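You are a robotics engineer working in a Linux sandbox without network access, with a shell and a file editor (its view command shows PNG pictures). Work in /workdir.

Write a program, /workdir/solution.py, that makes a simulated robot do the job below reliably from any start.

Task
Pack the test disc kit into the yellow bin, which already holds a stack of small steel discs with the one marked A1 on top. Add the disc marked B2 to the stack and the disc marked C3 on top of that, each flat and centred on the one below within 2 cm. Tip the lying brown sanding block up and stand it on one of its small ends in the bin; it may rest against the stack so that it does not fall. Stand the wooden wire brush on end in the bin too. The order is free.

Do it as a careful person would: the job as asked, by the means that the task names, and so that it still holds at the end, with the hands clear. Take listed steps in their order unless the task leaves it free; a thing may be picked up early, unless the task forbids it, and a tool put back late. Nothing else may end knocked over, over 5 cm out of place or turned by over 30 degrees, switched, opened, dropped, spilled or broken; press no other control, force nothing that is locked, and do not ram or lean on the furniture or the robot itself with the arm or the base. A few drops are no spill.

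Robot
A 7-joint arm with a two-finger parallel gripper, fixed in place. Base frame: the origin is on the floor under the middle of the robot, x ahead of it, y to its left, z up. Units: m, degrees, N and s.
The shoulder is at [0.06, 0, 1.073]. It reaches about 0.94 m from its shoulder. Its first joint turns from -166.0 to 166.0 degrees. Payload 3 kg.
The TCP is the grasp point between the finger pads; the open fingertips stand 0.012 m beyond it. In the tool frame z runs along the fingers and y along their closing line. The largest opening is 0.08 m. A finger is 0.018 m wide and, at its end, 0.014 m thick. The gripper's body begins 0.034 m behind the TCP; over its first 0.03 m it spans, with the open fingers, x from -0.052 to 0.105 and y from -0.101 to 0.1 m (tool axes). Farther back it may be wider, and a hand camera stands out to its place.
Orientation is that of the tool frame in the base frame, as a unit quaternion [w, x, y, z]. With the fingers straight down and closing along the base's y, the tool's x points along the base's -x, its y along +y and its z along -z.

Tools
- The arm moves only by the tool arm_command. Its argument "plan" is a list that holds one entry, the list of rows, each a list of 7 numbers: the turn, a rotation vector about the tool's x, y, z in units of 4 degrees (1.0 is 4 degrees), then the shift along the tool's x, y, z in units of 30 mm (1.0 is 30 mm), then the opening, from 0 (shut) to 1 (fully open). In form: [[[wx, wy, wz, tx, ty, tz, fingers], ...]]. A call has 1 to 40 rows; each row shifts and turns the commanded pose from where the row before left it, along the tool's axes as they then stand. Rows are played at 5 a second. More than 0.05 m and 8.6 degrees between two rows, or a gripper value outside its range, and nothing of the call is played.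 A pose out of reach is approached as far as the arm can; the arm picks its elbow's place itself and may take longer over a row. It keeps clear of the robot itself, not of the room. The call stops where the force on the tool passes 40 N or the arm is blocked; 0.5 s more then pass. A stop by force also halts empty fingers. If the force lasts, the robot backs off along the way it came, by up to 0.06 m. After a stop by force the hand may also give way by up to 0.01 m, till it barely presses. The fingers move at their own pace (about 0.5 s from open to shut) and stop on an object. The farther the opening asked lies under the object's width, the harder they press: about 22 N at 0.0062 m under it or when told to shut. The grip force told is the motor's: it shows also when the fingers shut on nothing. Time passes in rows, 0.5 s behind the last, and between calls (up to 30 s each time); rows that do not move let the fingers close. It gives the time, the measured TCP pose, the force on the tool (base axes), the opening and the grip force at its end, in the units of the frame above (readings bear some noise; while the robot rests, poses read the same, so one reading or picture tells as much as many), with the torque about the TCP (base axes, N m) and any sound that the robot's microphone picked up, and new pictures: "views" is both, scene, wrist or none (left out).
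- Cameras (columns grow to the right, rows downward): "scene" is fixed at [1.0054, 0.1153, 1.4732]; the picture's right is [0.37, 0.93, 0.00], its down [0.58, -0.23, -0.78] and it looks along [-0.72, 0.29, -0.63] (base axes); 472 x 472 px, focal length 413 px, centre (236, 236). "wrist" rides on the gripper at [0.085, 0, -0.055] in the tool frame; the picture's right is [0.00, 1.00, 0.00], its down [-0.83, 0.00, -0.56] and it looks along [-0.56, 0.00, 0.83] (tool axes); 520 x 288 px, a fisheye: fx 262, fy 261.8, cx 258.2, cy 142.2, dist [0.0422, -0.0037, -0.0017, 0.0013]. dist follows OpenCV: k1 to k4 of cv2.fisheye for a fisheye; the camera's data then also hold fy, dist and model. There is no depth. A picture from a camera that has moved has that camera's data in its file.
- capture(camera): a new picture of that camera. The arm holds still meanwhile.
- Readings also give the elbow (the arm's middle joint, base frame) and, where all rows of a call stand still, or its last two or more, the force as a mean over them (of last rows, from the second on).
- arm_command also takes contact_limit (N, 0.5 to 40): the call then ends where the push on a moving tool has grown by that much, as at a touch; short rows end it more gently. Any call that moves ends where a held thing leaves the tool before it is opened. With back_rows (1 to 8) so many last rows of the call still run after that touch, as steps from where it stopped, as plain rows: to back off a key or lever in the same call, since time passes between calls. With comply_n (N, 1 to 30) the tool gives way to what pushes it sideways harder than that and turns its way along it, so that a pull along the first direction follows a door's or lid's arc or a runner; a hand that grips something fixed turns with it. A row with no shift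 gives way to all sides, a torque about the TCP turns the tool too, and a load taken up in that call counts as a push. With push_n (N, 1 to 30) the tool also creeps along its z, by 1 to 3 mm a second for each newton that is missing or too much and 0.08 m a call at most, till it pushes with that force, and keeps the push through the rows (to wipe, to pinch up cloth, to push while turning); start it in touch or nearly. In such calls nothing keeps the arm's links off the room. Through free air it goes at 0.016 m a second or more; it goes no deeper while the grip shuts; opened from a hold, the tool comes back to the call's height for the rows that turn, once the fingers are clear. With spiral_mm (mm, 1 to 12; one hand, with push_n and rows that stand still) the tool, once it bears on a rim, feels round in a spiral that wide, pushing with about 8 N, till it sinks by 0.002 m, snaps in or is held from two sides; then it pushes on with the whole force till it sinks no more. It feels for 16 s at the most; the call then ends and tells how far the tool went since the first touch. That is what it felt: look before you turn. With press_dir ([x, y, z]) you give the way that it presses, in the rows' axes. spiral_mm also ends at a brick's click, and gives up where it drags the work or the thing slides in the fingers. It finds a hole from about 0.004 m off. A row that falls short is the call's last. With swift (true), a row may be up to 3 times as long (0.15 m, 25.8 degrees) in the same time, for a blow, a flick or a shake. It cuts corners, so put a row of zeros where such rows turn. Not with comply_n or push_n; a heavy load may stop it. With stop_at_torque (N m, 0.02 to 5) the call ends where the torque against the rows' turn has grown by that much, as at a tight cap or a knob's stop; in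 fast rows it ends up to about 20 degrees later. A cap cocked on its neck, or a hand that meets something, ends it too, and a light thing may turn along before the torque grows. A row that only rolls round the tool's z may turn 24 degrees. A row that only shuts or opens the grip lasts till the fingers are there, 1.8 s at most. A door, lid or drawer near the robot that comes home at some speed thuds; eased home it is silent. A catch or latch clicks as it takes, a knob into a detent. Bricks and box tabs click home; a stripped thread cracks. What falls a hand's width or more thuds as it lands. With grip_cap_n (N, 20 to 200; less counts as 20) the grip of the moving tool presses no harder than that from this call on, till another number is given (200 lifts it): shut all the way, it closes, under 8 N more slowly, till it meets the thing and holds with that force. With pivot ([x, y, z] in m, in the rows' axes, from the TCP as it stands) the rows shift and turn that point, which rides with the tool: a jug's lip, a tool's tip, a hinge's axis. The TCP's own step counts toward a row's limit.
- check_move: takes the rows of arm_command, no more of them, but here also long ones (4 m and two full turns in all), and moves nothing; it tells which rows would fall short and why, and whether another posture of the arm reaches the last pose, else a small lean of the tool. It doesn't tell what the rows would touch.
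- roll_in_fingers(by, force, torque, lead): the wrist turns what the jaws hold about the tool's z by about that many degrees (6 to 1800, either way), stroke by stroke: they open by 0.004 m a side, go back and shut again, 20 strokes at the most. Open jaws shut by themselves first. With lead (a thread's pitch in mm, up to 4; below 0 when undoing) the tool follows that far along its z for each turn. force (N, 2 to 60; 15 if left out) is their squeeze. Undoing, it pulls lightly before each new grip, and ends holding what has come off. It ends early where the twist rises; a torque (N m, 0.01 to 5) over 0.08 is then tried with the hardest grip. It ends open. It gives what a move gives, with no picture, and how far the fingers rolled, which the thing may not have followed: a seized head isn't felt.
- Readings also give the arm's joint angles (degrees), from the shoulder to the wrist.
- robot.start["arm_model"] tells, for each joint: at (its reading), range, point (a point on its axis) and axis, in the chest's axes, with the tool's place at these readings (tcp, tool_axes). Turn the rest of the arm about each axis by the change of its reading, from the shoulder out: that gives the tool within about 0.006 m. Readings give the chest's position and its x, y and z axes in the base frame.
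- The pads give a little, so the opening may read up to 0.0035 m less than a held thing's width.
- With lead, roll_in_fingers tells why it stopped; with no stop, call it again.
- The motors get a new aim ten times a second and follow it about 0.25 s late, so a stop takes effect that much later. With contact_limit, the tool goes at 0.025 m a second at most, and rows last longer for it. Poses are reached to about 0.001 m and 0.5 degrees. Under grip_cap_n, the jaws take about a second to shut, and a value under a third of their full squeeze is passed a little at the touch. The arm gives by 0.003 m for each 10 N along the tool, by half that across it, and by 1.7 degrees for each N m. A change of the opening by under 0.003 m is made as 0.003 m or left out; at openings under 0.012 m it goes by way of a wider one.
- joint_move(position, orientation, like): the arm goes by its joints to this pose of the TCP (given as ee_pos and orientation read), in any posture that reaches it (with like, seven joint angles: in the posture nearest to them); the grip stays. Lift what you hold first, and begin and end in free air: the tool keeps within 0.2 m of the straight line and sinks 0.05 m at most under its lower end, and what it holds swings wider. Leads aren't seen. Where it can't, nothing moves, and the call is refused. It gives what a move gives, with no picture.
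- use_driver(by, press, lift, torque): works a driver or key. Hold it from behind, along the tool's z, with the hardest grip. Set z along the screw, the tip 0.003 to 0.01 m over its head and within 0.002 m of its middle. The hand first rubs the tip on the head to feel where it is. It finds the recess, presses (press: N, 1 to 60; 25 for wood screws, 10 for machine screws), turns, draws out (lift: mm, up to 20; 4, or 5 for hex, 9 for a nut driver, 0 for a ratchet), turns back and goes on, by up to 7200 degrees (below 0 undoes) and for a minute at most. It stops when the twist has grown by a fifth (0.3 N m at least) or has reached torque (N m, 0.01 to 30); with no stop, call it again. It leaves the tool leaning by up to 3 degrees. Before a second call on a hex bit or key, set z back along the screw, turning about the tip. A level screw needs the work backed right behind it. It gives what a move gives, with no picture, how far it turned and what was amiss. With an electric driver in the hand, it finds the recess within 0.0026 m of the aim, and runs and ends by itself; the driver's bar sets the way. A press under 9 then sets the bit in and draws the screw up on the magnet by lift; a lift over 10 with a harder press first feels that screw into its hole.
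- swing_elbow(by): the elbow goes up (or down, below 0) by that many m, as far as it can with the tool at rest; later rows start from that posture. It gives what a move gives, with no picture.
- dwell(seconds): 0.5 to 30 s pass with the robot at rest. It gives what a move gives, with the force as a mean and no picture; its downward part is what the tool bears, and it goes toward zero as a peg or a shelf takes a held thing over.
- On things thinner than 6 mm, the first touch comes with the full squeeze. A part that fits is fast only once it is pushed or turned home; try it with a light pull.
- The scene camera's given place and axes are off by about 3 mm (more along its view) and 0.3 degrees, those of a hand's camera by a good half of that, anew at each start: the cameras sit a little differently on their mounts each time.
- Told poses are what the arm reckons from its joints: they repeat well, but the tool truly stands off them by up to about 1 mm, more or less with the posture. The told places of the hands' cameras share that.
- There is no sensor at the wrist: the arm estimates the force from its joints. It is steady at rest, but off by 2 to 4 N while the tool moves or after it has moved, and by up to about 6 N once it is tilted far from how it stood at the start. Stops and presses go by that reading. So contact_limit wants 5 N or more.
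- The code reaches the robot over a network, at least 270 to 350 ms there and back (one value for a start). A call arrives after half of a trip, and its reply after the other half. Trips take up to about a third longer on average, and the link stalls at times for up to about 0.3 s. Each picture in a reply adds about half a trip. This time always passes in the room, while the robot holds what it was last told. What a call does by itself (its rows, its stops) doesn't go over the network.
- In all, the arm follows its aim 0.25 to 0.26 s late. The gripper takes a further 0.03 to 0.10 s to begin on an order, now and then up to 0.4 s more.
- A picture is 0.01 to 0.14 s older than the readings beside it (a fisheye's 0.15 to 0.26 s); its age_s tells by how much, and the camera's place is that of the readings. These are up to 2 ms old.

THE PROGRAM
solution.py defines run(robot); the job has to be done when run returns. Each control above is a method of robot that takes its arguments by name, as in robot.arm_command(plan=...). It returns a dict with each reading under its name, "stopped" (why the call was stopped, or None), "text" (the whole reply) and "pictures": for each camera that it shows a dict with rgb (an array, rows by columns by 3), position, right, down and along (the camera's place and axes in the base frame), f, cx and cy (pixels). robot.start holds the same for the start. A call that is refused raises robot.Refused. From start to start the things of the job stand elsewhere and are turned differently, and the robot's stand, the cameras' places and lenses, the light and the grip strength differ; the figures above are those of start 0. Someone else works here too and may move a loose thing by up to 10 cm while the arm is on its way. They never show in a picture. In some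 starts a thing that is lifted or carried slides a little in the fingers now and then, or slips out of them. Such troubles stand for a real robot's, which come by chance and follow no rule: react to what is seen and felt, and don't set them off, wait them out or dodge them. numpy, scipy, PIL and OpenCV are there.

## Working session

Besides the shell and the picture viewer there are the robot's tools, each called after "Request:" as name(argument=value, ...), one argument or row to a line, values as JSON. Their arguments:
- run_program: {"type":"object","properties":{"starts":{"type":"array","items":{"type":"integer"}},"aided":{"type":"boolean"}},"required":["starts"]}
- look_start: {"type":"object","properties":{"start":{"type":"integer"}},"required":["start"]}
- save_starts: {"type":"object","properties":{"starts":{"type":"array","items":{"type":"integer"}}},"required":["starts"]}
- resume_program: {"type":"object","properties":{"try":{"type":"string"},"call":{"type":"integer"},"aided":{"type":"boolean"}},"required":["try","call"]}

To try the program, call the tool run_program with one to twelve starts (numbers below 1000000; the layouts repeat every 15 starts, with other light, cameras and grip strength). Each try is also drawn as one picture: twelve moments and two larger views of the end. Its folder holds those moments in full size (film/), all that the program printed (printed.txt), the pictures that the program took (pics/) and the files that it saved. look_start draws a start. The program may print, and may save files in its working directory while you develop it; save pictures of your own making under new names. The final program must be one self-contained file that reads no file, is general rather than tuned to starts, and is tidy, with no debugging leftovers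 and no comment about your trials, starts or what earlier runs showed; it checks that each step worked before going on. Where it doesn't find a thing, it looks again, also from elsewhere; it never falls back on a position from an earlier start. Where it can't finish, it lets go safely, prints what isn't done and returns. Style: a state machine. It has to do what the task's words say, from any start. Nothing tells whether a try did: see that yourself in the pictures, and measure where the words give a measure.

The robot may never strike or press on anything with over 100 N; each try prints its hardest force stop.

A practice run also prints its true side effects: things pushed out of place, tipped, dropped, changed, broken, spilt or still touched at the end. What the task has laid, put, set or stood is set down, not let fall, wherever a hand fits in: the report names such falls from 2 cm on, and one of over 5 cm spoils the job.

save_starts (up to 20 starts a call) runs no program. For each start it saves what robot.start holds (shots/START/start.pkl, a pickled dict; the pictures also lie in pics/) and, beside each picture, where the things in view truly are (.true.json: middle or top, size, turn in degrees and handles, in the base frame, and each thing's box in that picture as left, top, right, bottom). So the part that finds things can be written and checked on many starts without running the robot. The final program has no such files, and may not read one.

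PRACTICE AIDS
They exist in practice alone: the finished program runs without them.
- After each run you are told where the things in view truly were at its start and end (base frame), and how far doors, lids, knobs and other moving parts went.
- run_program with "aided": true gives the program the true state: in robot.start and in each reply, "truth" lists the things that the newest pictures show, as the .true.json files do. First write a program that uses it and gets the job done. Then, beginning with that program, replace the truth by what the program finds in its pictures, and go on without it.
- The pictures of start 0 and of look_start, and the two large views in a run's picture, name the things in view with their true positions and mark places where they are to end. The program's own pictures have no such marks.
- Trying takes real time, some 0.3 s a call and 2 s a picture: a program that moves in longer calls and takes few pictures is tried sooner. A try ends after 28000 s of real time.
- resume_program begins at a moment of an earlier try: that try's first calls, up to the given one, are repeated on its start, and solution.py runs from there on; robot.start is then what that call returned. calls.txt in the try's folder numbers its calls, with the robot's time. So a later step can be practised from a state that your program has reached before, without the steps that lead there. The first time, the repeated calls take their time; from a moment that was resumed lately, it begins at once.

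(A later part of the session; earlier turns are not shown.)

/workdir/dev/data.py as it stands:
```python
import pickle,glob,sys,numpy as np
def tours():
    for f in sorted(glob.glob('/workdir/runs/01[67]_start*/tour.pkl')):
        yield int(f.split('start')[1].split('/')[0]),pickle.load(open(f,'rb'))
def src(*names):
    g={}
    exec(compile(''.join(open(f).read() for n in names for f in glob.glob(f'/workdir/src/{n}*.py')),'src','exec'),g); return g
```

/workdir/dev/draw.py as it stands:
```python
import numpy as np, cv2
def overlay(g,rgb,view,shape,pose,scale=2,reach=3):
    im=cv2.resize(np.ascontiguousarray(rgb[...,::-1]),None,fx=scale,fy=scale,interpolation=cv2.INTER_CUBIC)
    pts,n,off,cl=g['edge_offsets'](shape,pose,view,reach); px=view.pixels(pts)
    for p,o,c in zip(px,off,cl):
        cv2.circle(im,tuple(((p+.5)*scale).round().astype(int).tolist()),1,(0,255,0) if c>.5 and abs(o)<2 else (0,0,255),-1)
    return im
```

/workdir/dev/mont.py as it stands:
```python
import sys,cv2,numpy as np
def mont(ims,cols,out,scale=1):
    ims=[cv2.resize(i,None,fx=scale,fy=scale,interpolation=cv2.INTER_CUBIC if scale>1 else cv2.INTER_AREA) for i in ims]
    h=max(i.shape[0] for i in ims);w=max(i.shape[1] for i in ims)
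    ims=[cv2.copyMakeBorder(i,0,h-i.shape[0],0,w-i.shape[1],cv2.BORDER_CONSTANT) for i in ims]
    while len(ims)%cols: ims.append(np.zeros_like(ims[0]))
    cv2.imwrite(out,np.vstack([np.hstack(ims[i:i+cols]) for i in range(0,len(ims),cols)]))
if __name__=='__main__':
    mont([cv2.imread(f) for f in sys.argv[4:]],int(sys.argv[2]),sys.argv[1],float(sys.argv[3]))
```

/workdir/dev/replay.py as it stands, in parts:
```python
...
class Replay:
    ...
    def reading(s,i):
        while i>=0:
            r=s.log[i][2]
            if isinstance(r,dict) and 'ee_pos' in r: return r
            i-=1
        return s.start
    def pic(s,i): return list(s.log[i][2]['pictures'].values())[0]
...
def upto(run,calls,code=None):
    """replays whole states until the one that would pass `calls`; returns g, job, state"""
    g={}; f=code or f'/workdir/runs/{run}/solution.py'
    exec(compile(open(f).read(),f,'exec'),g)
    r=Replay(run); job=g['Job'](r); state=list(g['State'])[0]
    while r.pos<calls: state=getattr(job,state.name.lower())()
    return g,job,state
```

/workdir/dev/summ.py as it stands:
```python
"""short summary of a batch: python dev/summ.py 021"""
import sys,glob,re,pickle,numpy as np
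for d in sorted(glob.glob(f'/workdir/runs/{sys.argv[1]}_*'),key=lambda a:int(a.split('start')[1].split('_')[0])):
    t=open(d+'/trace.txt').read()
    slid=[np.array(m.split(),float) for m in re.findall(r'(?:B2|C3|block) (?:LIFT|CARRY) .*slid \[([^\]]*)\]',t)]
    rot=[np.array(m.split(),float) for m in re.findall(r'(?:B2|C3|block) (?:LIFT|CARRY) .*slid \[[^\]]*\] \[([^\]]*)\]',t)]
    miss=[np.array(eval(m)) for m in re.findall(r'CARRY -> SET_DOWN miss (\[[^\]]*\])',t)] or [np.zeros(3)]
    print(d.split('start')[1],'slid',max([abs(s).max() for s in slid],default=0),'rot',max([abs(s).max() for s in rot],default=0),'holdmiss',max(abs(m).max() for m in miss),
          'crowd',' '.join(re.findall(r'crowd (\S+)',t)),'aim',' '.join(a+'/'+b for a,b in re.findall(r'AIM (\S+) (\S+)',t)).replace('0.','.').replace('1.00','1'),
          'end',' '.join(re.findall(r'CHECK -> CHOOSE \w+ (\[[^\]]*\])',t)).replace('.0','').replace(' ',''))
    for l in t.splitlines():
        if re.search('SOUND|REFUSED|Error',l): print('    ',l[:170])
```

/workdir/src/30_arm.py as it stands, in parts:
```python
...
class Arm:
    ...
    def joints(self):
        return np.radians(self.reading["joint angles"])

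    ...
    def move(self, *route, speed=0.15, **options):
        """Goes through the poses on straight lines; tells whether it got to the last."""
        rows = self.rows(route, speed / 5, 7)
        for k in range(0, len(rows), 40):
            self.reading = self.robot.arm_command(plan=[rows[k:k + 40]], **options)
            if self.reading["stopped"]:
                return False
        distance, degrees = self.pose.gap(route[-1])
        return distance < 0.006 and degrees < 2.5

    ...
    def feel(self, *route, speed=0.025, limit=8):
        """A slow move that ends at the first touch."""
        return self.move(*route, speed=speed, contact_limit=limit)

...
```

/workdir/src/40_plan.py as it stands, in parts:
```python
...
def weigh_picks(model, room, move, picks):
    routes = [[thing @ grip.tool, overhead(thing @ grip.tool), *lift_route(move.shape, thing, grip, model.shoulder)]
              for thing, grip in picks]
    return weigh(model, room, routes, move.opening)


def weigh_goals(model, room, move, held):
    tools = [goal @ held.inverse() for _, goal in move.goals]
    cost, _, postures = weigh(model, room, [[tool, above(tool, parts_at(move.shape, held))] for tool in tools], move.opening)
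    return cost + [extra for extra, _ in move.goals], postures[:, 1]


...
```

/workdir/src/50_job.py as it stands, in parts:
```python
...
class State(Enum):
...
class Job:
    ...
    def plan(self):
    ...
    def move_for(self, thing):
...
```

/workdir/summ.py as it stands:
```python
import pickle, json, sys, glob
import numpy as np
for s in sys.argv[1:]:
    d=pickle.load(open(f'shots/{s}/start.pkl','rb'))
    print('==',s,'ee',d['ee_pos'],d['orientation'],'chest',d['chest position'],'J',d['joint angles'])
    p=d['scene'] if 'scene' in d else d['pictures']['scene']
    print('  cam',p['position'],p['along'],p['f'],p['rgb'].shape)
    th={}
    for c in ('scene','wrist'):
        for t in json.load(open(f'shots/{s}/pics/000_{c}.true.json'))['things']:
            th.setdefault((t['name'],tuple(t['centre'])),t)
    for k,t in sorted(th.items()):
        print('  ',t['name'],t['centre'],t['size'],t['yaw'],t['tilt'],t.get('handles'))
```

Request:
run_program(
  starts=[105,106,107,108,110,111,112,114,116,117,118,119],
  aided=true,
)

```text
start 105: the program ran to its end; ended at 418 s after 205 calls; force stops 0; side effects: none; picture: runs/021_start105/film.png
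truly, at the start (base frame, m): steel test disc middle [0.44, 0.745, 0.81], turned 133.0 degrees; steel test disc middle [0.108, 0.595, 0.874], turned 89.0 degrees; steel test disc middle [0.326, 0.555, 0.81], turned -151.0 degrees; sanding block middle [0.578, 0.248, 0.815], turned -180.0 degrees; parts bin middle [0.11, 0.665, 0.862], turned 179.0 degrees; wire brush middle [0.528, 0.513, 0.82], turned -157.0 degrees; steel test disc middle [0.108, 0.595, 0.854], turned 89.0 degrees
truly, at the end (base frame, m): steel test disc middle [0.108, 0.594, 0.894], turned -62.0 degrees; steel test disc middle [0.108, 0.595, 0.874], turned 89.0 degrees; steel test disc middle [0.108, 0.595, 0.914], turned -151.0 degrees; sanding block middle [0.111, 0.698, 0.859], turned -86.0 degrees; parts bin middle [0.11, 0.665, 0.862], turned 179.0 degrees; wire brush middle [0.057, 0.566, 0.936], turned 95.0 degrees; steel test disc middle [0.108, 0.595, 0.854], turned 89.0 degrees; steel test disc middle [0.108, 0.595, 0.834], turned 89.0 degrees; steel test disc middle [0.108, 0.595, 0.814], turned 89.0 degrees
truly, parts that move: kitchen scale tare button slides from 0 (shut) to 2 (open) mm: -0 at the start, -0 to -0 on the way, -0 at the end; mould cleaner bottle trigger turns from 0 (shut) to 20 (open) degrees: -0 at the start, -0 to -0 on the way, -0 at the end
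B2: cannot be put down as it is held
B2: cannot be put down as it is held
The kit is packed.

start 106: the program ran to its end; ended at 298 s after 150 calls; force stops 0; side effects: none; picture: runs/021_start106/film.png
truly, at the start (base frame, m): steel test disc middle [0.553, 0.393, 0.81], turned -88.0 degrees; steel test disc middle [0.246, 0.505, 0.874], turned -30.0 degrees; steel test disc middle [0.42, 0.593, 0.81], turned -101.0 degrees; sanding block middle [0.427, 0.273, 0.815], turned 175.0 degrees; parts bin middle [0.307, 0.47, 0.862], turned 60.0 degrees; wire brush middle [0.643, 0.569, 0.82], turned 143.0 degrees; steel test disc middle [0.246, 0.505, 0.854], turned -30.0 degrees; steel test disc middle [0.247, 0.505, 0.834], turned -30.0 degrees; steel test disc middle [0.247, 0.505, 0.814], turned -30.0 degrees
truly, at the end (base frame, m): steel test disc middle [0.249, 0.505, 0.894], turned -88.0 degrees; steel test disc middle [0.246, 0.505, 0.874], turned -30.0 degrees; steel test disc middle [0.248, 0.504, 0.914], turned -176.0 degrees; sanding block middle [0.334, 0.455, 0.859], turned -33.0 degrees; parts bin middle [0.307, 0.47, 0.862], turned 60.0 degrees; wire brush middle [0.246, 0.566, 0.936], turned -35.0 degrees; steel test disc middle [0.247, 0.505, 0.854], turned -30.0 degrees; steel test disc middle [0.247, 0.505, 0.834], turned -30.0 degrees; steel test disc middle [0.247, 0.505, 0.814], turned -30.0 degrees; kitchen scale tare button middle [0.36, 0.707, 0.819], slid to -0.0 (shut 0.0, open 0.002)
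truly, parts that move: kitchen scale tare button slides from 0 (shut) to 2 (open) mm: -0 at the start, -0 to -0 on the way, -0 at the end; mould cleaner bottle trigger turns from 0 (shut) to 20 (open) degrees: -0 at the start, -0 to -0 on the way, -0 at the end
The kit is packed.

start 107: the program ran to its end; ended at 437 s after 238 calls; force stops 0; side effects: none; picture: runs/021_start107/film.png
truly, at the start (base frame, m): steel test disc middle [0.6, 0.241, 0.81], turned -169.0 degrees; steel test disc middle [0.305, 0.508, 0.874], turned 145.0 degrees; steel test disc middle [0.45, 0.627, 0.81], turned 29.0 degrees; sanding block middle [0.406, 0.27, 0.815], turned 16.0 degrees; parts bin middle [0.248, 0.548, 0.862], turned -125.0 degrees; wire brush middle [0.58, 0.473, 0.82], turned -134.0 degrees; steel test disc middle [0.305, 0.508, 0.854], turned 145.0 degrees; steel test disc middle [0.305, 0.508, 0.834], turned 145.0 degrees; steel test disc middle [0.305, 0.508, 0.814], turned 145.0 degrees; kitchen scale tare button middle [0.324, 0.671, 0.819], slid to -0.0 (shut 0.0, open 0.002)
truly, at the end (base frame, m): steel test disc middle [0.305, 0.509, 0.894], turned 160.0 degrees; steel test disc middle [0.305, 0.508, 0.874], turned 145.0 degrees; steel test disc middle [0.306, 0.509, 0.914], turned 29.0 degrees; sanding block middle [0.223, 0.567, 0.859], turned -35.0 degrees; parts bin middle [0.248, 0.548, 0.862], turned -125.0 degrees; wire brush middle [0.491, 0.373, 0.818], turned 48.0 degrees; steel test disc middle [0.305, 0.508, 0.854], turned 145.0 degrees; steel test disc middle [0.305, 0.508, 0.834], turned 145.0 degrees; steel test disc middle [0.305, 0.508, 0.814], turned 145.0 degrees; kitchen scale tare button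 middle [0.324, 0.671, 0.819], slid to -0.0 (shut 0.0, open 0.002); kitchen scale middle [0.346, 0.771, 0.809], turned -45.0 degrees
truly, parts that move: kitchen scale tare button slides from 0 (shut) to 2 (open) mm: -0 at the start, -0 to -0 on the way, -0 at the end; mould cleaner bottle trigger turns from 0 (shut) to 20 (open) degrees: -0 at the start, -0 to -0 on the way, -0 at the end
B2: could not get at it, or it has moved
block: drawn into the open
brush: did not land where it should
brush: did not land where it should
brush: did not land where it should
brush: did not land where it should
brush: did not land where it should
brush: did not land where it should
brush: did not land where it should
brush: did not land where it should
brush: did not land where it should
Not done: the wire brush does not stand in the bin.

start 108: the program ran to its end; ended at 335 s after 163 calls; force stops 0; side effects: none; picture: runs/021_start108/film.png
truly, at the start (base frame, m): steel test disc middle [0.561, 0.408, 0.81], turned -159.0 degrees; steel test disc middle [0.207, 0.51, 0.874], turned -35.0 degrees; steel test disc middle [0.388, 0.578, 0.81], turned -82.0 degrees; sanding block middle [0.527, 0.166, 0.815], turned -8.0 degrees; parts bin middle [0.264, 0.47, 0.862], turned 55.0 degrees; wire brush middle [0.555, 0.527, 0.82], turned -42.0 degrees; steel test disc middle [0.207, 0.51, 0.854], turned -35.0 degrees; steel test disc middle [0.207, 0.51, 0.834], turned -35.0 degrees; steel test disc middle [0.207, 0.51, 0.814], turned -35.0 degrees
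truly, at the end (base frame, m): steel test disc middle [0.206, 0.511, 0.894], turned -113.0 degrees; steel test disc middle [0.207, 0.51, 0.874], turned -35.0 degrees; steel test disc middle [0.205, 0.511, 0.914], turned -142.0 degrees; sanding block middle [0.289, 0.453, 0.859], turned 142.0 degrees; parts bin middle [0.264, 0.47, 0.862], turned 55.0 degrees; wire brush middle [0.212, 0.57, 0.937], turned -37.0 degrees; steel test disc middle [0.207, 0.51, 0.854], turned -35.0 degrees; steel test disc middle [0.207, 0.51, 0.834], turned -35.0 degrees; steel test disc middle [0.207, 0.51, 0.814], turned -35.0 degrees; kitchen scale tare button middle [0.254, 0.671, 0.819], slid to -0.0 (shut 0.0, open 0.002); kitchen scale middle [0.275, 0.771, 0.809], turned -45.0 degrees
truly, parts that move: kitchen scale tare button slides from 0 (shut) to 2 (open) mm: -0 at the start, -0 to -0 on the way, -0 at the end
block: could not get at it, or it has moved
The kit is packed.

start 110: the program ran to its end; ended at 362 s after 177 calls; force stops 0; side effects: none; picture: runs/021_start110/film.png
truly, at the start (base frame, m): steel test disc middle [0.499, 0.301, 0.81], turned 52.0 degrees; steel test disc middle [0.238, 0.558, 0.874], turned -138.0 degrees; steel test disc middle [0.431, 0.727, 0.81], turned 37.0 degrees; sanding block middle [0.404, 0.182, 0.815], turned 95.0 degrees; parts bin middle [0.185, 0.512, 0.862], turned -48.0 degrees; wire brush middle [0.549, 0.472, 0.82], turned -45.0 degrees; steel test disc middle [0.238, 0.558, 0.854], turned -138.0 degrees; steel test disc middle [0.237, 0.558, 0.834], turned -138.0 degrees; steel test disc middle [0.237, 0.558, 0.814], turned -138.0 degrees
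truly, at the end (base frame, m): steel test disc middle [0.238, 0.557, 0.894], turned 66.0 degrees; steel test disc middle [0.237, 0.558, 0.874], turned -138.0 degrees; steel test disc middle [0.236, 0.556, 0.914], turned 52.0 degrees; sanding block middle [0.161, 0.492, 0.859], turned 44.0 degrees; parts bin middle [0.185, 0.511, 0.862], turned -48.0 degrees; wire brush middle [0.227, 0.615, 0.937], turned -145.0 degrees; steel test disc middle [0.237, 0.558, 0.854], turned -138.0 degrees; steel test disc middle [0.237, 0.558, 0.834], turned -138.0 degrees; steel test disc middle [0.237, 0.558, 0.814], turned -138.0 degrees; kitchen scale tare button middle [0.254, 0.671, 0.819], slid to -0.0 (shut 0.0, open 0.002)
truly, parts that move: kitchen scale tare button slides from 0 (shut) to 2 (open) mm: -0 at the start, -0 to -0 on the way, -0 at the end; mould cleaner bottle trigger turns from 0 (shut) to 20 (open) degrees: -0 at the start, -0 to -0 on the way, -0 at the end
C3: the hand met something
brush: could not get at it, or it has moved
The kit is packed.

start 111: the program ran to its end; ended at 298 s after 150 calls; force stops 0; side effects: none; picture: runs/021_start111/film.png
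truly, at the start (base frame, m): steel test disc middle [0.485, 0.475, 0.81], turned 143.0 degrees; steel test disc middle [0.209, 0.467, 0.874], turned 112.0 degrees; steel test disc middle [0.361, 0.602, 0.81], turned 18.0 degrees; sanding block middle [0.406, 0.331, 0.815], turned -20.0 degrees; parts bin middle [0.182, 0.532, 0.862], turned -158.0 degrees; wire brush middle [0.617, 0.405, 0.82], turned 47.0 degrees; steel test disc middle [0.209, 0.467, 0.854], turned 112.0 degrees; steel test disc middle [0.209, 0.467, 0.834], turned 112.0 degrees
truly, at the end (base frame, m): steel test disc middle [0.209, 0.468, 0.894], turned 173.0 degrees; steel test disc middle [0.209, 0.467, 0.874], turned 112.0 degrees; steel test disc middle [0.208, 0.469, 0.914], turned -13.0 degrees; sanding block middle [0.171, 0.561, 0.859], turned -71.0 degrees; parts bin middle [0.182, 0.532, 0.862], turned -158.0 degrees; wire brush middle [0.171, 0.419, 0.936], turned 109.0 degrees; steel test disc middle [0.209, 0.467, 0.854], turned 112.0 degrees; steel test disc middle [0.209, 0.467, 0.834], turned 112.0 degrees; steel test disc middle [0.209, 0.467, 0.814], turned 112.0 degrees; kitchen scale tare button middle [0.289, 0.706, 0.819], slid to -0.0 (shut 0.0, open 0.002)
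truly, parts that move: kitchen scale tare button slides from 0 (shut) to 2 (open) mm: -0 at the start, -0 to -0 on the way, -0 at the end; mould cleaner bottle trigger turns from 0 (shut) to 20 (open) degrees: -0 at the start, -0 to -0 on the way, -0 at the end
The kit is packed.

start 112: the program ran to its end; ended at 470 s after 219 calls; force stops 0; side effects: none; picture: runs/021_start112/film.png
truly, at the start (base frame, m): steel test disc middle [0.564, 0.29, 0.81], turned 99.0 degrees; steel test disc middle [0.115, 0.47, 0.874], turned 52.0 degrees; steel test disc middle [0.466, 0.537, 0.81], turned -122.0 degrees; sanding block middle [0.245, 0.39, 0.815], turned 56.0 degrees; parts bin middle [0.158, 0.525, 0.862], turned 142.0 degrees; wire brush middle [0.52, 0.635, 0.82], turned -49.0 degrees
truly, at the end (base frame, m): steel test disc middle [0.114, 0.469, 0.894], turned 114.0 degrees; steel test disc middle [0.115, 0.47, 0.874], turned 52.0 degrees; steel test disc middle [0.114, 0.47, 0.914], turned -93.0 degrees; sanding block middle [0.175, 0.551, 0.859], turned -134.0 degrees; parts bin middle [0.158, 0.525, 0.862], turned 142.0 degrees; wire brush middle [0.056, 0.478, 0.936], turned 58.0 degrees; steel test disc middle [0.115, 0.47, 0.854], turned 52.0 degrees; steel test disc middle [0.115, 0.47, 0.834], turned 52.0 degrees; steel test disc middle [0.115, 0.47, 0.814], turned 52.0 degrees
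truly, parts that move: kitchen scale tare button slides from 0 (shut) to 2 (open) mm: -0 at the start, -0 to -0 on the way, -0 at the end; mould cleaner bottle trigger turns from 0 (shut) to 20 (open) degrees: -0 at the start, -0 to -0 on the way, -0 at the end
block: drawn into the open
block: drawn into the open
block: drawn into the open
block: drawn into the open
The kit is packed.

start 114: the program ran to its end; ended at 346 s after 166 calls; force stops 0; side effects: none; picture: runs/021_start114/film.png
truly, at the start (base frame, m): steel test disc middle [0.571, -0.021, 0.81], turned -84.0 degrees; steel test disc middle [0.539, 0.409, 0.874], turned -130.0 degrees; steel test disc middle [0.709, 0.176, 0.81], turned 92.0 degrees; sanding block middle [0.483, -0.14, 0.815], turned 89.0 degrees; parts bin middle [0.493, 0.356, 0.862], turned -40.0 degrees; wire brush middle [0.758, -0.062, 0.82], turned -79.0 degrees; steel test disc middle [0.538, 0.409, 0.854], turned -130.0 degrees; steel test disc middle [0.538, 0.409, 0.834], turned -130.0 degrees; steel test disc middle [0.538, 0.409, 0.814], turned -130.0 degrees
truly, at the end (base frame, m): steel test disc middle [0.539, 0.411, 0.894], turned -42.0 degrees; steel test disc middle [0.539, 0.409, 0.874], turned -130.0 degrees; steel test disc middle [0.538, 0.411, 0.914], turned 92.0 degrees; sanding block middle [0.474, 0.334, 0.859], turned -123.0 degrees; parts bin middle [0.493, 0.356, 0.862], turned -40.0 degrees; wire brush middle [0.599, 0.398, 0.937], turned -139.0 degrees; steel test disc middle [0.539, 0.409, 0.854], turned -130.0 degrees; steel test disc middle [0.538, 0.409, 0.834], turned -130.0 degrees; steel test disc middle [0.538, 0.409, 0.814], turned -130.0 degrees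; kitchen scale tare button middle [0.704, 0.295, 0.819], slid to -0.0 (shut 0.0, open 0.002); kitchen scale middle [0.79, 0.35, 0.809], turned -90.0 degrees
truly, parts that move: kitchen scale tare button slides from 0 (shut) to 2 (open) mm: -0 at the start, -0 to -0 on the way, -0 at the end
B2: missed
The kit is packed.

start 116: the program ran to its end; ended at 303 s after 150 calls; force stops 0; side effects: none; picture: runs/021_start116/film.png
truly, at the start (base frame, m): steel test disc middle [0.504, 0.408, 0.81], turned 24.0 degrees; steel test disc middle [0.204, 0.465, 0.874], turned -80.0 degrees; steel test disc middle [0.408, 0.671, 0.81], turned -154.0 degrees; sanding block middle [0.566, 0.255, 0.815], turned -35.0 degrees; parts bin middle [0.216, 0.396, 0.862], turned 10.0 degrees; wire brush middle [0.543, 0.537, 0.82], turned -40.0 degrees; guide pin middle [0.742, 0.386, 0.849], turned -45.0 degrees; steel test disc middle [0.204, 0.465, 0.854], turned -80.0 degrees; spare mould block middle [0.75, 0.283, 0.825], turned -45.0 degrees; steel test disc middle [0.204, 0.465, 0.834], turned -80.0 degrees
truly, at the end (base frame, m): steel test disc middle [0.205, 0.467, 0.894], turned 39.0 degrees; steel test disc middle [0.204, 0.465, 0.874], turned -80.0 degrees; steel test disc middle [0.205, 0.467, 0.914], turned 176.0 degrees; sanding block middle [0.222, 0.366, 0.859], turned -71.0 degrees; parts bin middle [0.216, 0.396, 0.862], turned 10.0 degrees; wire brush middle [0.15, 0.486, 0.937], turned -86.0 degrees; steel test disc middle [0.204, 0.465, 0.854], turned -80.0 degrees; steel test disc middle [0.204, 0.465, 0.834], turned -80.0 degrees; steel test disc middle [0.204, 0.465, 0.814], turned -80.0 degrees; kitchen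 scale tare button middle [0.254, 0.671, 0.819], slid to -0.0 (shut 0.0, open 0.002)
truly, parts that move: kitchen scale tare button slides from 0 (shut) to 2 (open) mm: -0 at the start, -0 to -0 on the way, -0 at the end; mould cleaner bottle trigger turns from 0 (shut) to 20 (open) degrees: -0 at the start, -0 to -0 on the way, -0 at the end
The kit is packed.

start 117: the program ran to its end; ended at 392 s after 185 calls; force stops 0; side effects: none; picture: runs/021_start117/film.png
truly, at the start (base frame, m): steel test disc middle [0.551, 0.478, 0.81], turned -130.0 degrees; steel test disc middle [0.283, 0.469, 0.874], turned 132.0 degrees; steel test disc middle [0.548, 0.323, 0.81], turned 34.0 degrees; sanding block middle [0.427, 0.378, 0.815], turned -106.0 degrees; parts bin middle [0.237, 0.521, 0.862], turned -138.0 degrees; wire brush middle [0.626, 0.527, 0.82], turned -42.0 degrees; steel test disc middle [0.283, 0.469, 0.854], turned 132.0 degrees; steel test disc middle [0.283, 0.469, 0.834], turned 132.0 degrees
truly, at the end (base frame, m): steel test disc middle [0.282, 0.471, 0.894], turned -85.0 degrees; steel test disc middle [0.283, 0.469, 0.874], turned 132.0 degrees; steel test disc middle [0.281, 0.471, 0.914], turned 34.0 degrees; sanding block middle [0.218, 0.545, 0.859], turned -45.0 degrees; parts bin middle [0.237, 0.521, 0.862], turned -138.0 degrees; wire brush middle [0.342, 0.48, 0.936], turned 134.0 degrees; steel test disc middle [0.283, 0.469, 0.854], turned 132.0 degrees; steel test disc middle [0.283, 0.469, 0.834], turned 132.0 degrees; steel test disc middle [0.283, 0.469, 0.814], turned 132.0 degrees; kitchen scale tare button middle [0.324, 0.671, 0.819], slid to -0.0 (shut 0.0, open 0.002)
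truly, parts that move: kitchen scale tare button slides from 0 (shut) to 2 (open) mm: -0 at the start, -0 to -0 on the way, -0 at the end
block: drawn into the open
block: drawn into the open
The kit is packed.

start 118: the program ran to its end; ended at 313 s after 151 calls; force stops 0; side effects: none; picture: runs/021_start118/film.png
truly, at the start (base frame, m): steel test disc middle [0.614, 0.43, 0.81], turned -111.0 degrees; steel test disc middle [0.198, 0.511, 0.874], turned -21.0 degrees; steel test disc middle [0.42, 0.684, 0.81], turned 121.0 degrees; sanding block middle [0.44, 0.342, 0.815], turned -95.0 degrees; parts bin middle [0.264, 0.486, 0.862], turned 69.0 degrees; wire brush middle [0.626, 0.598, 0.82], turned -42.0 degrees; steel test disc middle [0.198, 0.511, 0.854], turned -21.0 degrees; steel test disc middle [0.198, 0.511, 0.834], turned -21.0 degrees; steel test disc middle [0.198, 0.511, 0.814], turned -21.0 degrees
truly, at the end (base frame, m): steel test disc middle [0.197, 0.511, 0.894], turned -81.0 degrees; steel test disc middle [0.198, 0.511, 0.874], turned -21.0 degrees; steel test disc middle [0.198, 0.512, 0.914], turned 152.0 degrees; sanding block middle [0.294, 0.474, 0.859], turned 149.0 degrees; parts bin middle [0.264, 0.486, 0.862], turned 69.0 degrees; wire brush middle [0.189, 0.571, 0.936], turned -24.0 degrees; steel test disc middle [0.198, 0.511, 0.854], turned -21.0 degrees; steel test disc middle [0.198, 0.511, 0.834], turned -21.0 degrees; steel test disc middle [0.198, 0.511, 0.814], turned -21.0 degrees; kitchen scale tare button middle [0.324, 0.742, 0.819], slid to -0.0 (shut 0.0, open 0.002)
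truly, parts that move: kitchen scale tare button slides from 0 (shut) to 2 (open) mm: -0 at the start, -0 to -0 on the way, -0 at the end; mould cleaner bottle trigger turns from 0 (shut) to 20 (open) degrees: -0 at the start, -0 to -0 on the way, -0 at the end
The kit is packed.

start 119: the program ran to its end; ended at 304 s after 150 calls; force stops 0; side effects: none; picture: runs/021_start119/film.png
truly, at the start (base frame, m): steel test disc middle [0.578, 0.421, 0.81], turned 74.0 degrees; steel test disc middle [0.3, 0.366, 0.874], turned 94.0 degrees; steel test disc middle [0.391, 0.658, 0.81], turned 60.0 degrees; sanding block middle [0.509, 0.308, 0.815], turned -148.0 degrees; parts bin middle [0.295, 0.436, 0.862], turned -176.0 degrees; wire brush middle [0.579, 0.537, 0.82], turned -45.0 degrees; steel test disc middle [0.3, 0.366, 0.854], turned 94.0 degrees; steel test disc middle [0.3, 0.366, 0.834], turned 94.0 degrees; steel test disc middle [0.3, 0.366, 0.814], turned 94.0 degrees
truly, at the end (base frame, m): steel test disc middle [0.301, 0.365, 0.894], turned 119.0 degrees; steel test disc middle [0.3, 0.366, 0.874], turned 94.0 degrees; steel test disc middle [0.301, 0.364, 0.914], turned 30.0 degrees; sanding block middle [0.293, 0.469, 0.859], turned 92.0 degrees; parts bin middle [0.295, 0.436, 0.862], turned -176.0 degrees; wire brush middle [0.258, 0.333, 0.936], turned 106.0 degrees; steel test disc middle [0.3, 0.366, 0.854], turned 94.0 degrees; steel test disc middle [0.3, 0.366, 0.834], turned 94.0 degrees; steel test disc middle [0.3, 0.366, 0.814], turned 94.0 degrees; kitchen scale tare button middle [0.289, 0.706, 0.819], slid to -0.0 (shut 0.0, open 0.002)
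truly, parts that move: kitchen scale tare button slides from 0 (shut) to 2 (open) mm: -0 at the start, -0 to -0 on the way, -0 at the end
The kit is packed.
```

```bash
cd /workdir; python dev/summ.py 021
```

```text
105 slid 2.6 rot 1.0 holdmiss 5.2 crowd 0.02 0.58 0.52 0.04 0.01 0.01 0.03 aim 1/.80 1/.65 1/.97 1/1 end [0,73,94][1,71,114][0,-31,59][51,100,137]
106 slid 2.5 rot 1.1 holdmiss 2.6 crowd 0.01 0.29 0.01 0.00 1.54 aim 1/1 1/1 1/.97 1/.98 end [0,70,94][-1,69,114][-1,-30,59][52,98,137]
107 slid 2.0 rot 1.0 holdmiss 2.3 crowd 0.02 0.12 0.23 0.04 0.48 0.02 1.96 aim .85/.67 1/.72 1/.95 1/.99 1/.99 1/.99 1/.99 1/.98 1/.99 1/.99 1/.98 1/.98 end [-1,70,94][-1,71,114][1,-31,60]
108 slid 2.4 rot 1.5 holdmiss 3.2 crowd 0.19 0.14 0.00 0.00 0.01 1.60 aim 1/.98 1/1 1/.93 1/1 end [-0,73,94][-1,73,114][-0,-29,59][52,98,137]
110 slid 2.4 rot 1.1 holdmiss 5.6 crowd 0.02 2.39 2.78 0.00 0.00 1.56 1.85 aim 1/.87 1/.92 nan/1 nan/.99 end [2,70,94][2,68,114][-0,-32,59][-49,97,137]
111 slid 3.2 rot 1.9 holdmiss 2.0 crowd 0.07 0.29 0.55 0.00 0.00 aim .82/.71 1/.68 nan/.83 1/.99 end [-1,70,94][-0,69,114][0,-30,59][52,101,137]
112 slid 3.0 rot 1.3 holdmiss 1.9 crowd 0.02 0.02 0.09 0.13 0.01 0.01 1.44 0.00 0.14 aim .93/.76 1/.63 1/.93 1/1 end [-0,73,94][0,72,114][1,-31,59][51,99,138]
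114 slid 2.2 rot 1.7 holdmiss 3.4 crowd 0.09 0.00 0.05 0.03 0.00 0.00 aim 1/.99 1/1 nan/1 1/1 end [-1,73,94][-1,71,114][1,-30,59][53,97,140]
116 slid 4.2 rot 1.5 holdmiss 4.5 crowd 0.03 0.14 0.75 0.00 0.09 aim 1/1 1/.99 nan/1 1/.99 end [1,73,94][1,73,114][-0,-31,59][-51,97,137]
117 slid 2.5 rot 1.6 holdmiss 3.2 crowd 0.10 0.01 0.01 0.01 0.00 0.00 0.10 aim .83/.61 1/.57 nan/.84 1/1 end [0,69,94][1,68,114][-0,-29,58][-51,100,137]
118 slid 3.8 rot 1.4 holdmiss 2.1 crowd 0.07 0.06 0.21 0.02 0.01 aim 1/1 1/.98 1/.97 1/.99 end [-1,73,94][-0,72,114][-1,-31,59][52,100,136]
119 slid 3.4 rot 1.5 holdmiss 1.9 crowd 0.31 0.28 1.75 0.44 0.01 aim .80/.72 1/.62 nan/.84 1/.99 end [-1,73,94][-1,73,114][0,-33,58][45,100,136]
```

```bash
cd /workdir; f(){ sed -E 's/stopped in row ([0-9]+): the force.*lies on the r?o?/row \1/' | cut -c1-190; }; echo 107; grep -A12 "brush PLAN" runs/021_start107/trace.txt | f; echo 114; grep -m6 -E "B2|STOP" runs/021_start114/trace.txt | f; echo 110;  grep -A2 -m1 "C3 PLAN" runs/021_start110/trace.txt | f; echo 112; grep "block" runs/021_start112/trace.txt | grep -E "PLAN ->" | f; echo 105; grep -m8 B2 runs/021_start105/trace.txt | f
python - <<'E'
import sys; sys.path.insert(0,'/workdir/dev')
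from replay import *
for run in ('021_start112','021_start117'):
    r=Replay(run); last=None
    for i,(n,k,a) in enumerate(r.log):
        b=[(o['centre'],o['yaw']) for o in a.get('truth',[]) if o['name']=='sanding block']
        if 'push_n' in k: print(run,i,'from',last,'to',b,'tool',r.reading(i-1)['ee_pos'],a['ee_pos'],a['force'],a['text'][:200] if a['stopped'] else '')
        if b: last=b
r=Replay('021_start114')
print([(i,a['gripper_width'],a['grasp_force'],a['ee_pos']) for i,(n,k,a) in enumerate(r.log[:30]) if 'grip_cap_n' in k])
E
```

```text
107
157 t=307 brush PLAN -> GRASP miss [2.5, 0.4, 0.0] w 0.0798 cost 3.66 crowd 1.96 lean 15 
163 t=325 brush GRASP -> LIFT miss [1.2, 0.9, 0.0] w 0.0226 wir1.00
165 t=332 brush LIFT -> CARRY miss [3.9, 2.1, 2.2] slid [15.   0.3  2. ] [ 0.4  6.5 -0.1] w 0.0226 wir0.80
168 t=337 brush CARRY -> SET_DOWN miss [-0.5, 2.2, 2.3] slid [16.5  0.4  3.3] [0.2 7.7 0.6] w 0.0226 wir0.87 AIM 1.00 0.99 [-1.2  1.3]
172 t=342 brush SET_DOWN -> CARRY  wir0.90
175 t=344 brush CARRY -> SET_DOWN miss [-0.3, 1.5, 1.5] slid [16.4  0.8  4.6] [0.2 7.4 0.4] w 0.0226 wir0.91 AIM 1.00 0.99 [-1.1  1.5]
179 t=350 brush SET_DOWN -> CARRY  wir0.89
182 t=353 brush CARRY -> SET_DOWN miss [-0.1, 2.1, 0.8] slid [16.3  0.5  5. ] [0.2 7.5 0.5] w 0.0226 wir0.88 AIM 1.00 0.99 [-1.2  1.4]
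186 t=360 brush SET_DOWN -> CARRY  wir0.87
189 t=362 brush CARRY -> SET_DOWN miss [-0.5, 2.1, 0.9] slid [15.9  0.9  4.9] [0.1 7.2 0.2] w 0.0226 wir0.87 AIM 1.00 0.99 [-1.3  1.5]
193 t=367 brush SET_DOWN -> CARRY  wir0.89
196 t=370 brush CARRY -> SET_DOWN miss [0.1, 1.5, 1.0] slid [16.   0.7  5. ] [0.  7.1 0.2] w 0.0226 wir0.88 AIM 1.00 0.98 [-1.4  1.6]
200 t=375 brush SET_DOWN -> CARRY  wir0.88
114
15 t=29 B2 FIND -> PLAN miss [-0.1, 0.1, 0.0] w 0.08 dis1.00 dis1.00
19 t=34 B2 PLAN -> GRASP miss [0.1, -0.7, 0.0] w 0.08 cost 1.00 crowd 0.09 lean 0 
29 t=60 B2 GRASP -> CHOOSE miss [30.7, -80.1, 0.0] w 0.0798 dis0.94
31 t=62 B2 FIND -> PLAN miss [-0.8, 1.0, 0.0] w 0.0798 dis1.00
35 t=67 B2 PLAN -> GRASP miss [-0.5, 0.1, 0.0] w 0.0798 cost 0.90 crowd 0.00 lean 0 
41 t=88 B2 GRASP -> LIFT miss [-0.1, 0.6, 0.0] w 0.0671 dis1.00
110
47 t=89 C3 PLAN -> GRASP miss [0.2, 0.2, 0.0] w 0.0796 cost 3.96 crowd 2.39 lean 27 
55 t=113 C3 GRASP -> CHOOSE miss [0.2, -0.1, 0.0] w 0.0796 dis1.00
57 t=115 C3 FIND -> PLAN miss [0.7, 0.3, 0.0] w 0.0796 dis1.00 dis0.41
112
75 t=141 block PLAN -> DRAG miss [-0.3, -0.1, 0.0] w 0.0794 cost 1.05 crowd 0.09 lean 0 
91 t=175 block PLAN -> DRAG miss [-0.8, 0.8, 0.0] w 0.0794 cost 1.05 crowd 0.13 lean 0 
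108 t=213 block PLAN -> DRAG miss [-0.3, 0.2, 0.0] w 0.0794 cost 0.79 crowd 0.01 lean 0 
125 t=254 block PLAN -> DRAG miss [-0.2, 0.8, 0.0] w 0.0794 cost 0.95 crowd 0.01 lean 0 
142 t=295 block PLAN -> GRASP miss [-1.1, 0.5, 0.0] w 0.0794 cost 3.47 crowd 1.44 lean 25 
166 t=352 block PLAN -> GRASP miss [-0.1, 0.8, 0.0] w 0.0797 cost 0.54 crowd 0.00 lean 0 
105
13 t=26 B2 FIND -> PLAN miss [1.5, 1.2, 0.0] w 0.08 dis1.00
17 t=31 B2 PLAN -> GRASP miss [1.0, 1.3, 0.0] w 0.08 cost 2.05 crowd 0.02 lean 18 
23 t=52 B2 GRASP -> LIFT miss [0.5, -0.7, 0.0] w 0.0672 dis1.00
25 t=54 B2 LIFT -> CARRY miss [0.3, 0.6, 0.6] slid [-1.   0.1 -0.5] [0.4 0.2 0. ] w 0.0672 dis0.92
25 t=54 B2 CARRY -> PUT_BACK miss [0.3, 0.6, 0.6] slid [-1.   0.1 -0.5] [0.4 0.2 0. ] w 0.0672 
32 t=70 B2 PUT_BACK -> CHECK  
36 t=75 B2 CHECK -> CHOOSE  bin0.93
38 t=78 B2 FIND -> PLAN miss [1.6, 0.9, 0.0] w 0.08 dis0.98
021_start112 97 from [([0.329, 0.337, 0.815], 49.0)] to [([0.395, 0.377, 0.815], 49.0)] tool [0.329, 0.3376, 0.8425] [0.3969, 0.3786, 0.8422] [-2.6, -1.1, 7.9] 
021_start112 114 from [([0.396, 0.377, 0.815], 49.0)] to [([0.434, 0.377, 0.815], 49.0)] tool [0.3954, 0.3771, 0.8422] [0.4344, 0.3774, 0.842] [-1.7, -0.4, 8.6] 
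021_start112 131 from [([0.435, 0.377, 0.815], 49.0)] to [([0.456, 0.412, 0.815], 49.0)] tool [0.4339, 0.3778, 0.8421] [0.4551, 0.4128, 0.8421] [-0.7, -3.6, 8.3] 
021_start117 81 from [([0.427, 0.378, 0.815], -106.0)] to [([0.461, 0.359, 0.815], -77.0)] tool [0.4273, 0.3777, 0.8426] [0.4618, 0.3589, 0.8425] [-0.9, -0.4, 7.6] 
021_start117 98 from [([0.462, 0.36, 0.815], -77.0)] to [([0.495, 0.341, 0.815], -77.0)] tool [0.4613, 0.3598, 0.8424] [0.4944, 0.3407, 0.8423] [-0.3, 0.8, 6.8] 
[(24, 0.0, 28.5, [0.5719, -0.0214, 0.8189])]
```

```bash
cd /workdir; python - <<'E'
import sys; sys.path.insert(0,'/workdir/dev')
from replay import *
def show(run,a,b,name):
    r=Replay(run); print(run)
    for i in range(a,b):
        n,k,x=r.log[i]
        print(i,n,len(k.get('plan',[[]])[0]),k.get('contact_limit'),x.get('ee_pos'),x.get('joint angles'),x.get('force'),[o['centre'] for o in x.get('truth',[]) if name in o['name']][:3], x['text'][:150].replace('\n',' ') if n=='arm_command' and ('short' in x['text'] or x['stopped']) else '')
show('021_start107',166,172,'brush')
show('021_start114',20,27,'disc')
show('021_start110',48,54,'none')
show('021_start112',76,84,'block')
r=Replay('021_start107'); print(np.round(r.log[169][1]['plan'][0],2).tolist()); print(r.log[169][2]['text'])
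E
```

```text
021_start107
166 arm_command 17 None [0.2937, 0.4531, 1.1876] [9.3, 98.2, 139.1, 105.2, -80.8, 134.4, -208.5] [-0.8, 0.9, 0.2] [[0.281, 0.461, 1.073]] 
167 capture 0 None None None None [[0.281, 0.461, 1.073]] 
168 arm_command 1 None [0.2928, 0.4523, 1.1891] [11.2, 98.8, 140.5, 104.7, -82.3, 137.0, -208.7] [-1.3, 1.4, 0.1] [[0.282, 0.459, 1.074]] 
169 arm_command 32 6 [0.2931, 0.4514, 1.1751] [8.1, 98.7, 137.5, 106.9, -81.0, 134.1, -209.0] [-0.8, 0.1, 0.5] [[0.282, 0.458, 1.06]] clock: 340.5 ee_pos: [0.2931, 0.4514, 1.1751] orientation: [-0.037, 0.3, 0.953, 0.011] force: [-0.8, 0.1, 0.5] moment: [-0.01, -0.2, 0.14] gripper_wid
170 arm_command 2 None [0.2926, 0.4535, 1.1894] [11.2, 98.6, 140.3, 104.9, -82.8, 136.8, -208.9] [0.3, 0.7, 1.1] [[0.283, 0.461, 1.074]] 
171 capture 0 None None None None [[0.283, 0.461, 1.074]] 
021_start114
20 joint_move 0 None [0.5708, -0.0221, 1.0065] [10.7, -1.7, -13.1, 130.7, -0.4, 51.0, -2.3] [-0.7, -0.6, 0.0] [[0.571, -0.021, 0.81], [0.539, 0.409, 0.874], [0.709, 0.176, 0.81]] 
21 arm_command 26 8 [0.5709, -0.0217, 0.8794] [9.6, 12.3, -11.7, 135.2, 4.6, 32.9, -6.0] [1.4, 0.2, 1.0] [[0.571, -0.021, 0.81], [0.539, 0.409, 0.874], [0.709, 0.176, 0.81]] 
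22 capture 0 None None None None [[0.571, -0.021, 0.81], [0.539, 0.409, 0.874], [0.709, 0.176, 0.81]] 
23 arm_command 14 8 [0.572, -0.0214, 0.8187] [8.1, 20.9, -9.6, 134.5, 8.1, 25.1, -8.0] [-0.4, 0.3, 2.0] [[0.541, 0.059, 0.81], [0.539, 0.409, 0.874], [0.709, 0.176, 0.81]] 
24 arm_command 8 None [0.5719, -0.0214, 0.8189] [8.2, 20.9, -9.6, 134.5, 8.1, 25.1, -8.0] [-0.4, 0.3, 2.1] [[0.541, 0.059, 0.81], [0.539, 0.409, 0.874], [0.709, 0.176, 0.81]] 
25 arm_command 4 None [0.5719, -0.0214, 0.8189] [8.2, 20.9, -9.6, 134.5, 8.1, 25.1, -8.0] [-0.4, 0.4, 2.1] [[0.541, 0.059, 0.81], [0.539, 0.409, 0.874], [0.709, 0.176, 0.81]] 
26 arm_command 4 None [0.5713, -0.0209, 0.8789] [9.4, 12.4, -11.5, 135.2, 4.5, 32.8, -5.4] [-0.9, -0.9, 0.0] [[0.541, 0.059, 0.81], [0.539, 0.409, 0.874], [0.709, 0.176, 0.81]] 
021_start110
48 joint_move 0 None [0.4044, 0.7275, 1.0108] [67.0, 49.0, 4.8, 57.5, -31.5, 67.2, -99.3] [1.2, 2.1, -2.4] [] 
49 arm_command 28 8 [0.4041, 0.7274, 0.8722] [67.0, 57.5, 3.4, 62.4, -35.0, 54.8, -92.1] [4.3, 2.0, -2.0] [] 
50 capture 0 None None None None [] 
51 arm_command 12 8 [0.4302, 0.7303, 0.8272] [65.5, 65.4, 3.0, 55.0, -35.0, 52.5, -93.8] [1.1, 1.2, -2.6] [] 
52 arm_command 4 None [0.4039, 0.7273, 0.8727] [66.7, 57.2, 3.8, 62.8, -35.5, 54.5, -92.4] [2.9, -0.5, -1.8] [] 
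53 check_move 1 None None None None [] 
021_start112
76 joint_move 0 None [0.2449, 0.3904, 1.0069] [58.3, -15.1, 6.3, 145.3, 2.2, 49.8, -83.4] [-0.8, -0.2, -1.6] [[0.245, 0.39, 0.815]] 
77 arm_command 21 8 [0.2452, 0.3901, 0.9025] [57.3, -2.1, 7.4, 150.2, 0.4, 31.8, -81.6] [-0.4, -0.2, -0.2] [[0.245, 0.39, 0.815]] 
78 capture 0 None None None None [[0.245, 0.39, 0.815]] 
79 arm_command 11 8 [0.2453, 0.3902, 0.8517] [56.9, 6.2, 7.4, 150.5, -2.1, 23.2, -79.8] [-1.0, -1.5, -0.4] [[0.329, 0.337, 0.815]] 
80 arm_command 7 6 [0.2447, 0.3903, 0.8359] [57.0, 8.9, 7.1, 150.4, -3.2, 20.7, -78.9] [1.5, -0.6, -1.4] [[0.329, 0.337, 0.815]] 
81 arm_command 4 None [0.2445, 0.3899, 0.8956] [56.1, -1.2, 8.6, 150.5, 0.3, 30.6, -81.4] [-2.4, -1.8, -0.3] [[0.329, 0.337, 0.815]] 
82 check_move 1 None None None None [[0.329, 0.337, 0.815]] 
83 arm_command 4 None [0.2452, 0.39, 1.0075] [60.1, -15.2, 4.5, 145.4, 1.5, 49.7, -82.4] [0.0, -1.3, -1.7] [[0.329, 0.337, 0.815]] 
[[-0.0, -0.0, -0.0, -0.01, 0.0, 0.16, 0.0], [-0.0, -0.0, -0.0, -0.01, 0.0, 0.16, 0.0], [-0.0, -0.0, -0.0, -0.01, 0.0, 0.16, 0.0], [-0.0, -0.0, -0.0, -0.01, 0.0, 0.16, 0.0], [-0.0, -0.0, -0.0, -0.01, 0.0, 0.16, 0.0], [-0.0, -0.0, -0.0, -0.01, 0.0, 0.16, 0.0], [-0.0, -0.0, -0.0, -0.01, 0.0, 0.16, 0.0], [-0.0, -0.0, -0.0, -0.01, 0.0, 0.16, 0.0], [-0.0, -0.0, -0.0, -0.01, 0.0, 0.16, 0.0], [-0.0, -0.0, -0.0, -0.01, 0.0, 0.16, 0.0], [-0.0, -0.0, -0.0, -0.01, 0.0, 0.16, 0.0], [-0.0, -0.0, -0.0, -0.01, 0.0, 0.16, 0.0], [-0.0, -0.0, -0.0, -0.01, 0.0, 0.16, 0.0], [-0.0, -0.0, -0.0, -0.01, 0.0, 0.16, 0.0], [-0.0, -0.0, -0.0, -0.01, 0.0, 0.16, 0.0], [-0.0, -0.0, -0.0, -0.01, 0.0, 0.16, 0.0], [-0.0, -0.0, -0.0, -0.01, 0.0, 0.16, 0.0], [-0.0, -0.0, -0.0, -0.01, 0.0, 0.16, 0.0], [-0.0, -0.0, -0.0, -0.01, 0.0, 0.16, 0.0], [-0.0, -0.0, -0.0, -0.01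, 0.0, 0.16, 0.0], [-0.0, -0.0, -0.0, -0.01, 0.0, 0.16, 0.0], [-0.0, -0.0, -0.0, -0.01, 0.0, 0.16, 0.0], [-0.0, -0.0, -0.0, -0.01, 0.0, 0.16, 0.0], [-0.0, -0.0, -0.0, -0.01, 0.0, 0.16, 0.0], [-0.0, -0.0, -0.0, -0.01, 0.0, 0.16, 0.0], [-0.0, 0.32, 0.0, -0.14, -0.0, 0.04, 0.0], [-0.0, 0.32, 0.0, -0.15, -0.0, 0.04, 0.0], [-0.0, 0.32, 0.0, -0.15, -0.0, 0.04, 0.0], [-0.0, 0.32, 0.0, -0.15, -0.0, 0.03, 0.0], [-0.0, 0.32, 0.0, -0.15, -0.0, 0.03, 0.0], [-0.0, 0.32, 0.0, -0.15, -0.0, 0.03, 0.0], [-0.0, 0.32, 0.0, -0.15, -0.0, 0.02, 0.0]]
clock: 340.5
ee_pos: [0.2931, 0.4514, 1.1751]
orientation: [-0.037, 0.3, 0.953, 0.011]
force: [-0.8, 0.1, 0.5]
moment: [-0.01, -0.2, 0.14]
gripper_width: 0.0226
grasp_force: 18.4
joint angles: [8.1, 98.7, 137.5, 106.9, -81.0, 134.1, -209.0]
elbow: [0.371, 0.0999, 1.0851]
out of reach, approached as far as the arm can: row 4 (row 4: joint 2, 7 at its end (1 is at the shoulder); short by 0.005 m and 1.0 degrees)
joints allow a turn about the tool's z of: [360.0, 0.0]
chest position: [-0.0001, -0.0, 1.073]
chest axes: [[1.0, 0.0, 0.0], [0.0, 1.0, 0.0], [0.0, 0.0, 1.0]]
```

```bash
cd /workdir; cat > /tmp/s9.py <<'E'
import sys; sys.path.insert(0,'/workdir/dev')
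from replay import *
r=Replay('021_start110'); print(np.round(r.log[51][1]['plan'][0],2).tolist()[:3]); print(r.log[51][2]['text'][:700]); print(r.log[49][2]['text'][:300])
for run,n in [('021_start112',92),('021_start112',109),('021_start117',90)]:
    g,job,state=upto(run,n-6); globals().update({k:v for k,v in g.items() if not k.startswith('__')})
    while state is not State.PLAN: state=getattr(job,state.name.lower())()
    job.plan()
    room,thing,model=job.room,job.thing,job.arm.model
    move=job.move_for(thing); picks=[(t,gr) for t in move.likes for gr in move.grips]
    cost,crowd,post=weigh_picks(model,room,move,picks)
    print(run,np.round(thing.p,3),np.round(cost,2),np.round(crowd,2),[round(float(weigh_goals(model,room,move,gr.held)[0].min()),2) for t,gr in picks[:3]],[(round(float(c),2),np.round(a.p,3)[:2].tolist()) for c,a in job.move.goals[:2]])
    im=(np.clip(room.low*2000+60,0,255)*(room.low>0)).astype(np.uint8)
    ims=globals().setdefault('ims',[]); ims+=[cv2.cvtColor(cv2.resize(im,None,fx=3,fy=3,interpolation=0),cv2.COLOR_GRAY2BGR),job.robot.pic(job.robot.pos-1)['rgb'][...,::-1].copy()]
mont(ims,2,'/tmp/a.png',0.8)
E
python /tmp/s9.py
```

```text
[[-0.01, -0.05, -0.07, -0.0, 0.02, 0.16, 1.0], [-0.0, -0.0, -0.0, 0.0, 0.0, 0.17, 1.0], [-0.0, -0.0, -0.0, 0.0, 0.0, 0.17, 1.0]]
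clock: 109.3
ee_pos: [0.4302, 0.7303, 0.8272]
orientation: [-0.009, 0.972, 0.003, 0.235]
force: [1.1, 1.2, -2.6]
moment: [-0.24, 0.1, -0.03]
gripper_width: 0.0796
grasp_force: 0.0
joint angles: [65.5, 65.4, 3.0, 55.0, -35.0, 52.5, -93.8]
elbow: [0.1901, 0.2938, 1.1299]
joints allow a turn about the tool's z of: [230.0, -120.0]
the forearm leant on something, up to 23 N
chest position: [-0.0002, -0.0005, 1.073]
chest axes: [[1.0, 0.0, 0.0003], [0.0, 1.0, 0.0005], [-0.0003, -0.0005, 1.0]]
clock: 105.3
ee_pos: [0.4041, 0.7274, 0.8722]
orientation: [-0.001, 0.972, -0.001, 0.235]
force: [4.3, 2.0, -2.0]
moment: [-0.27, 0.31, 0.08]
gripper_width: 0.0796
grasp_force: 0.1
joint angles: [67.0, 57.5, 3.4, 62.4, -35.0, 54.8, -92.1]
elbow: [0.177, 0.2881, 1.1742]
joints allow a turn about the 
block: drawn into the open
<function run at 0x7fabf11fa700> [0.328 0.338 0.815] [2.03 2.14 2.15  inf  inf  inf] [1.65 1.65 1.65 1.53 1.55 2.08] [0.88, 0.78, 0.94] [(0.7, [0.368, 0.338]), (0.72, [0.348, 0.372])]
block: drawn into the open
block: drawn into the open
<function run at 0x7fabed111f80> [0.395 0.377 0.815] [1.92 2.07 2.02  inf  inf 2.24] [1.51 1.52 1.5  1.56 1.57 1.56] [1.05, 0.96, 1.14] [(0.65, [0.415, 0.412]), (0.65, [0.429, 0.397])]
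block: drawn into the open
<function run at 0x7fabf12691c0> [0.461 0.359 0.815] [ inf  inf  inf 2.21 2.29 2.1 ] [ inf  inf 2.2  1.77 1.79 1.77] [1.11, 1.01, 1.21] [(0.61, [0.496, 0.339]), (0.76, [0.496, 0.339])]
```

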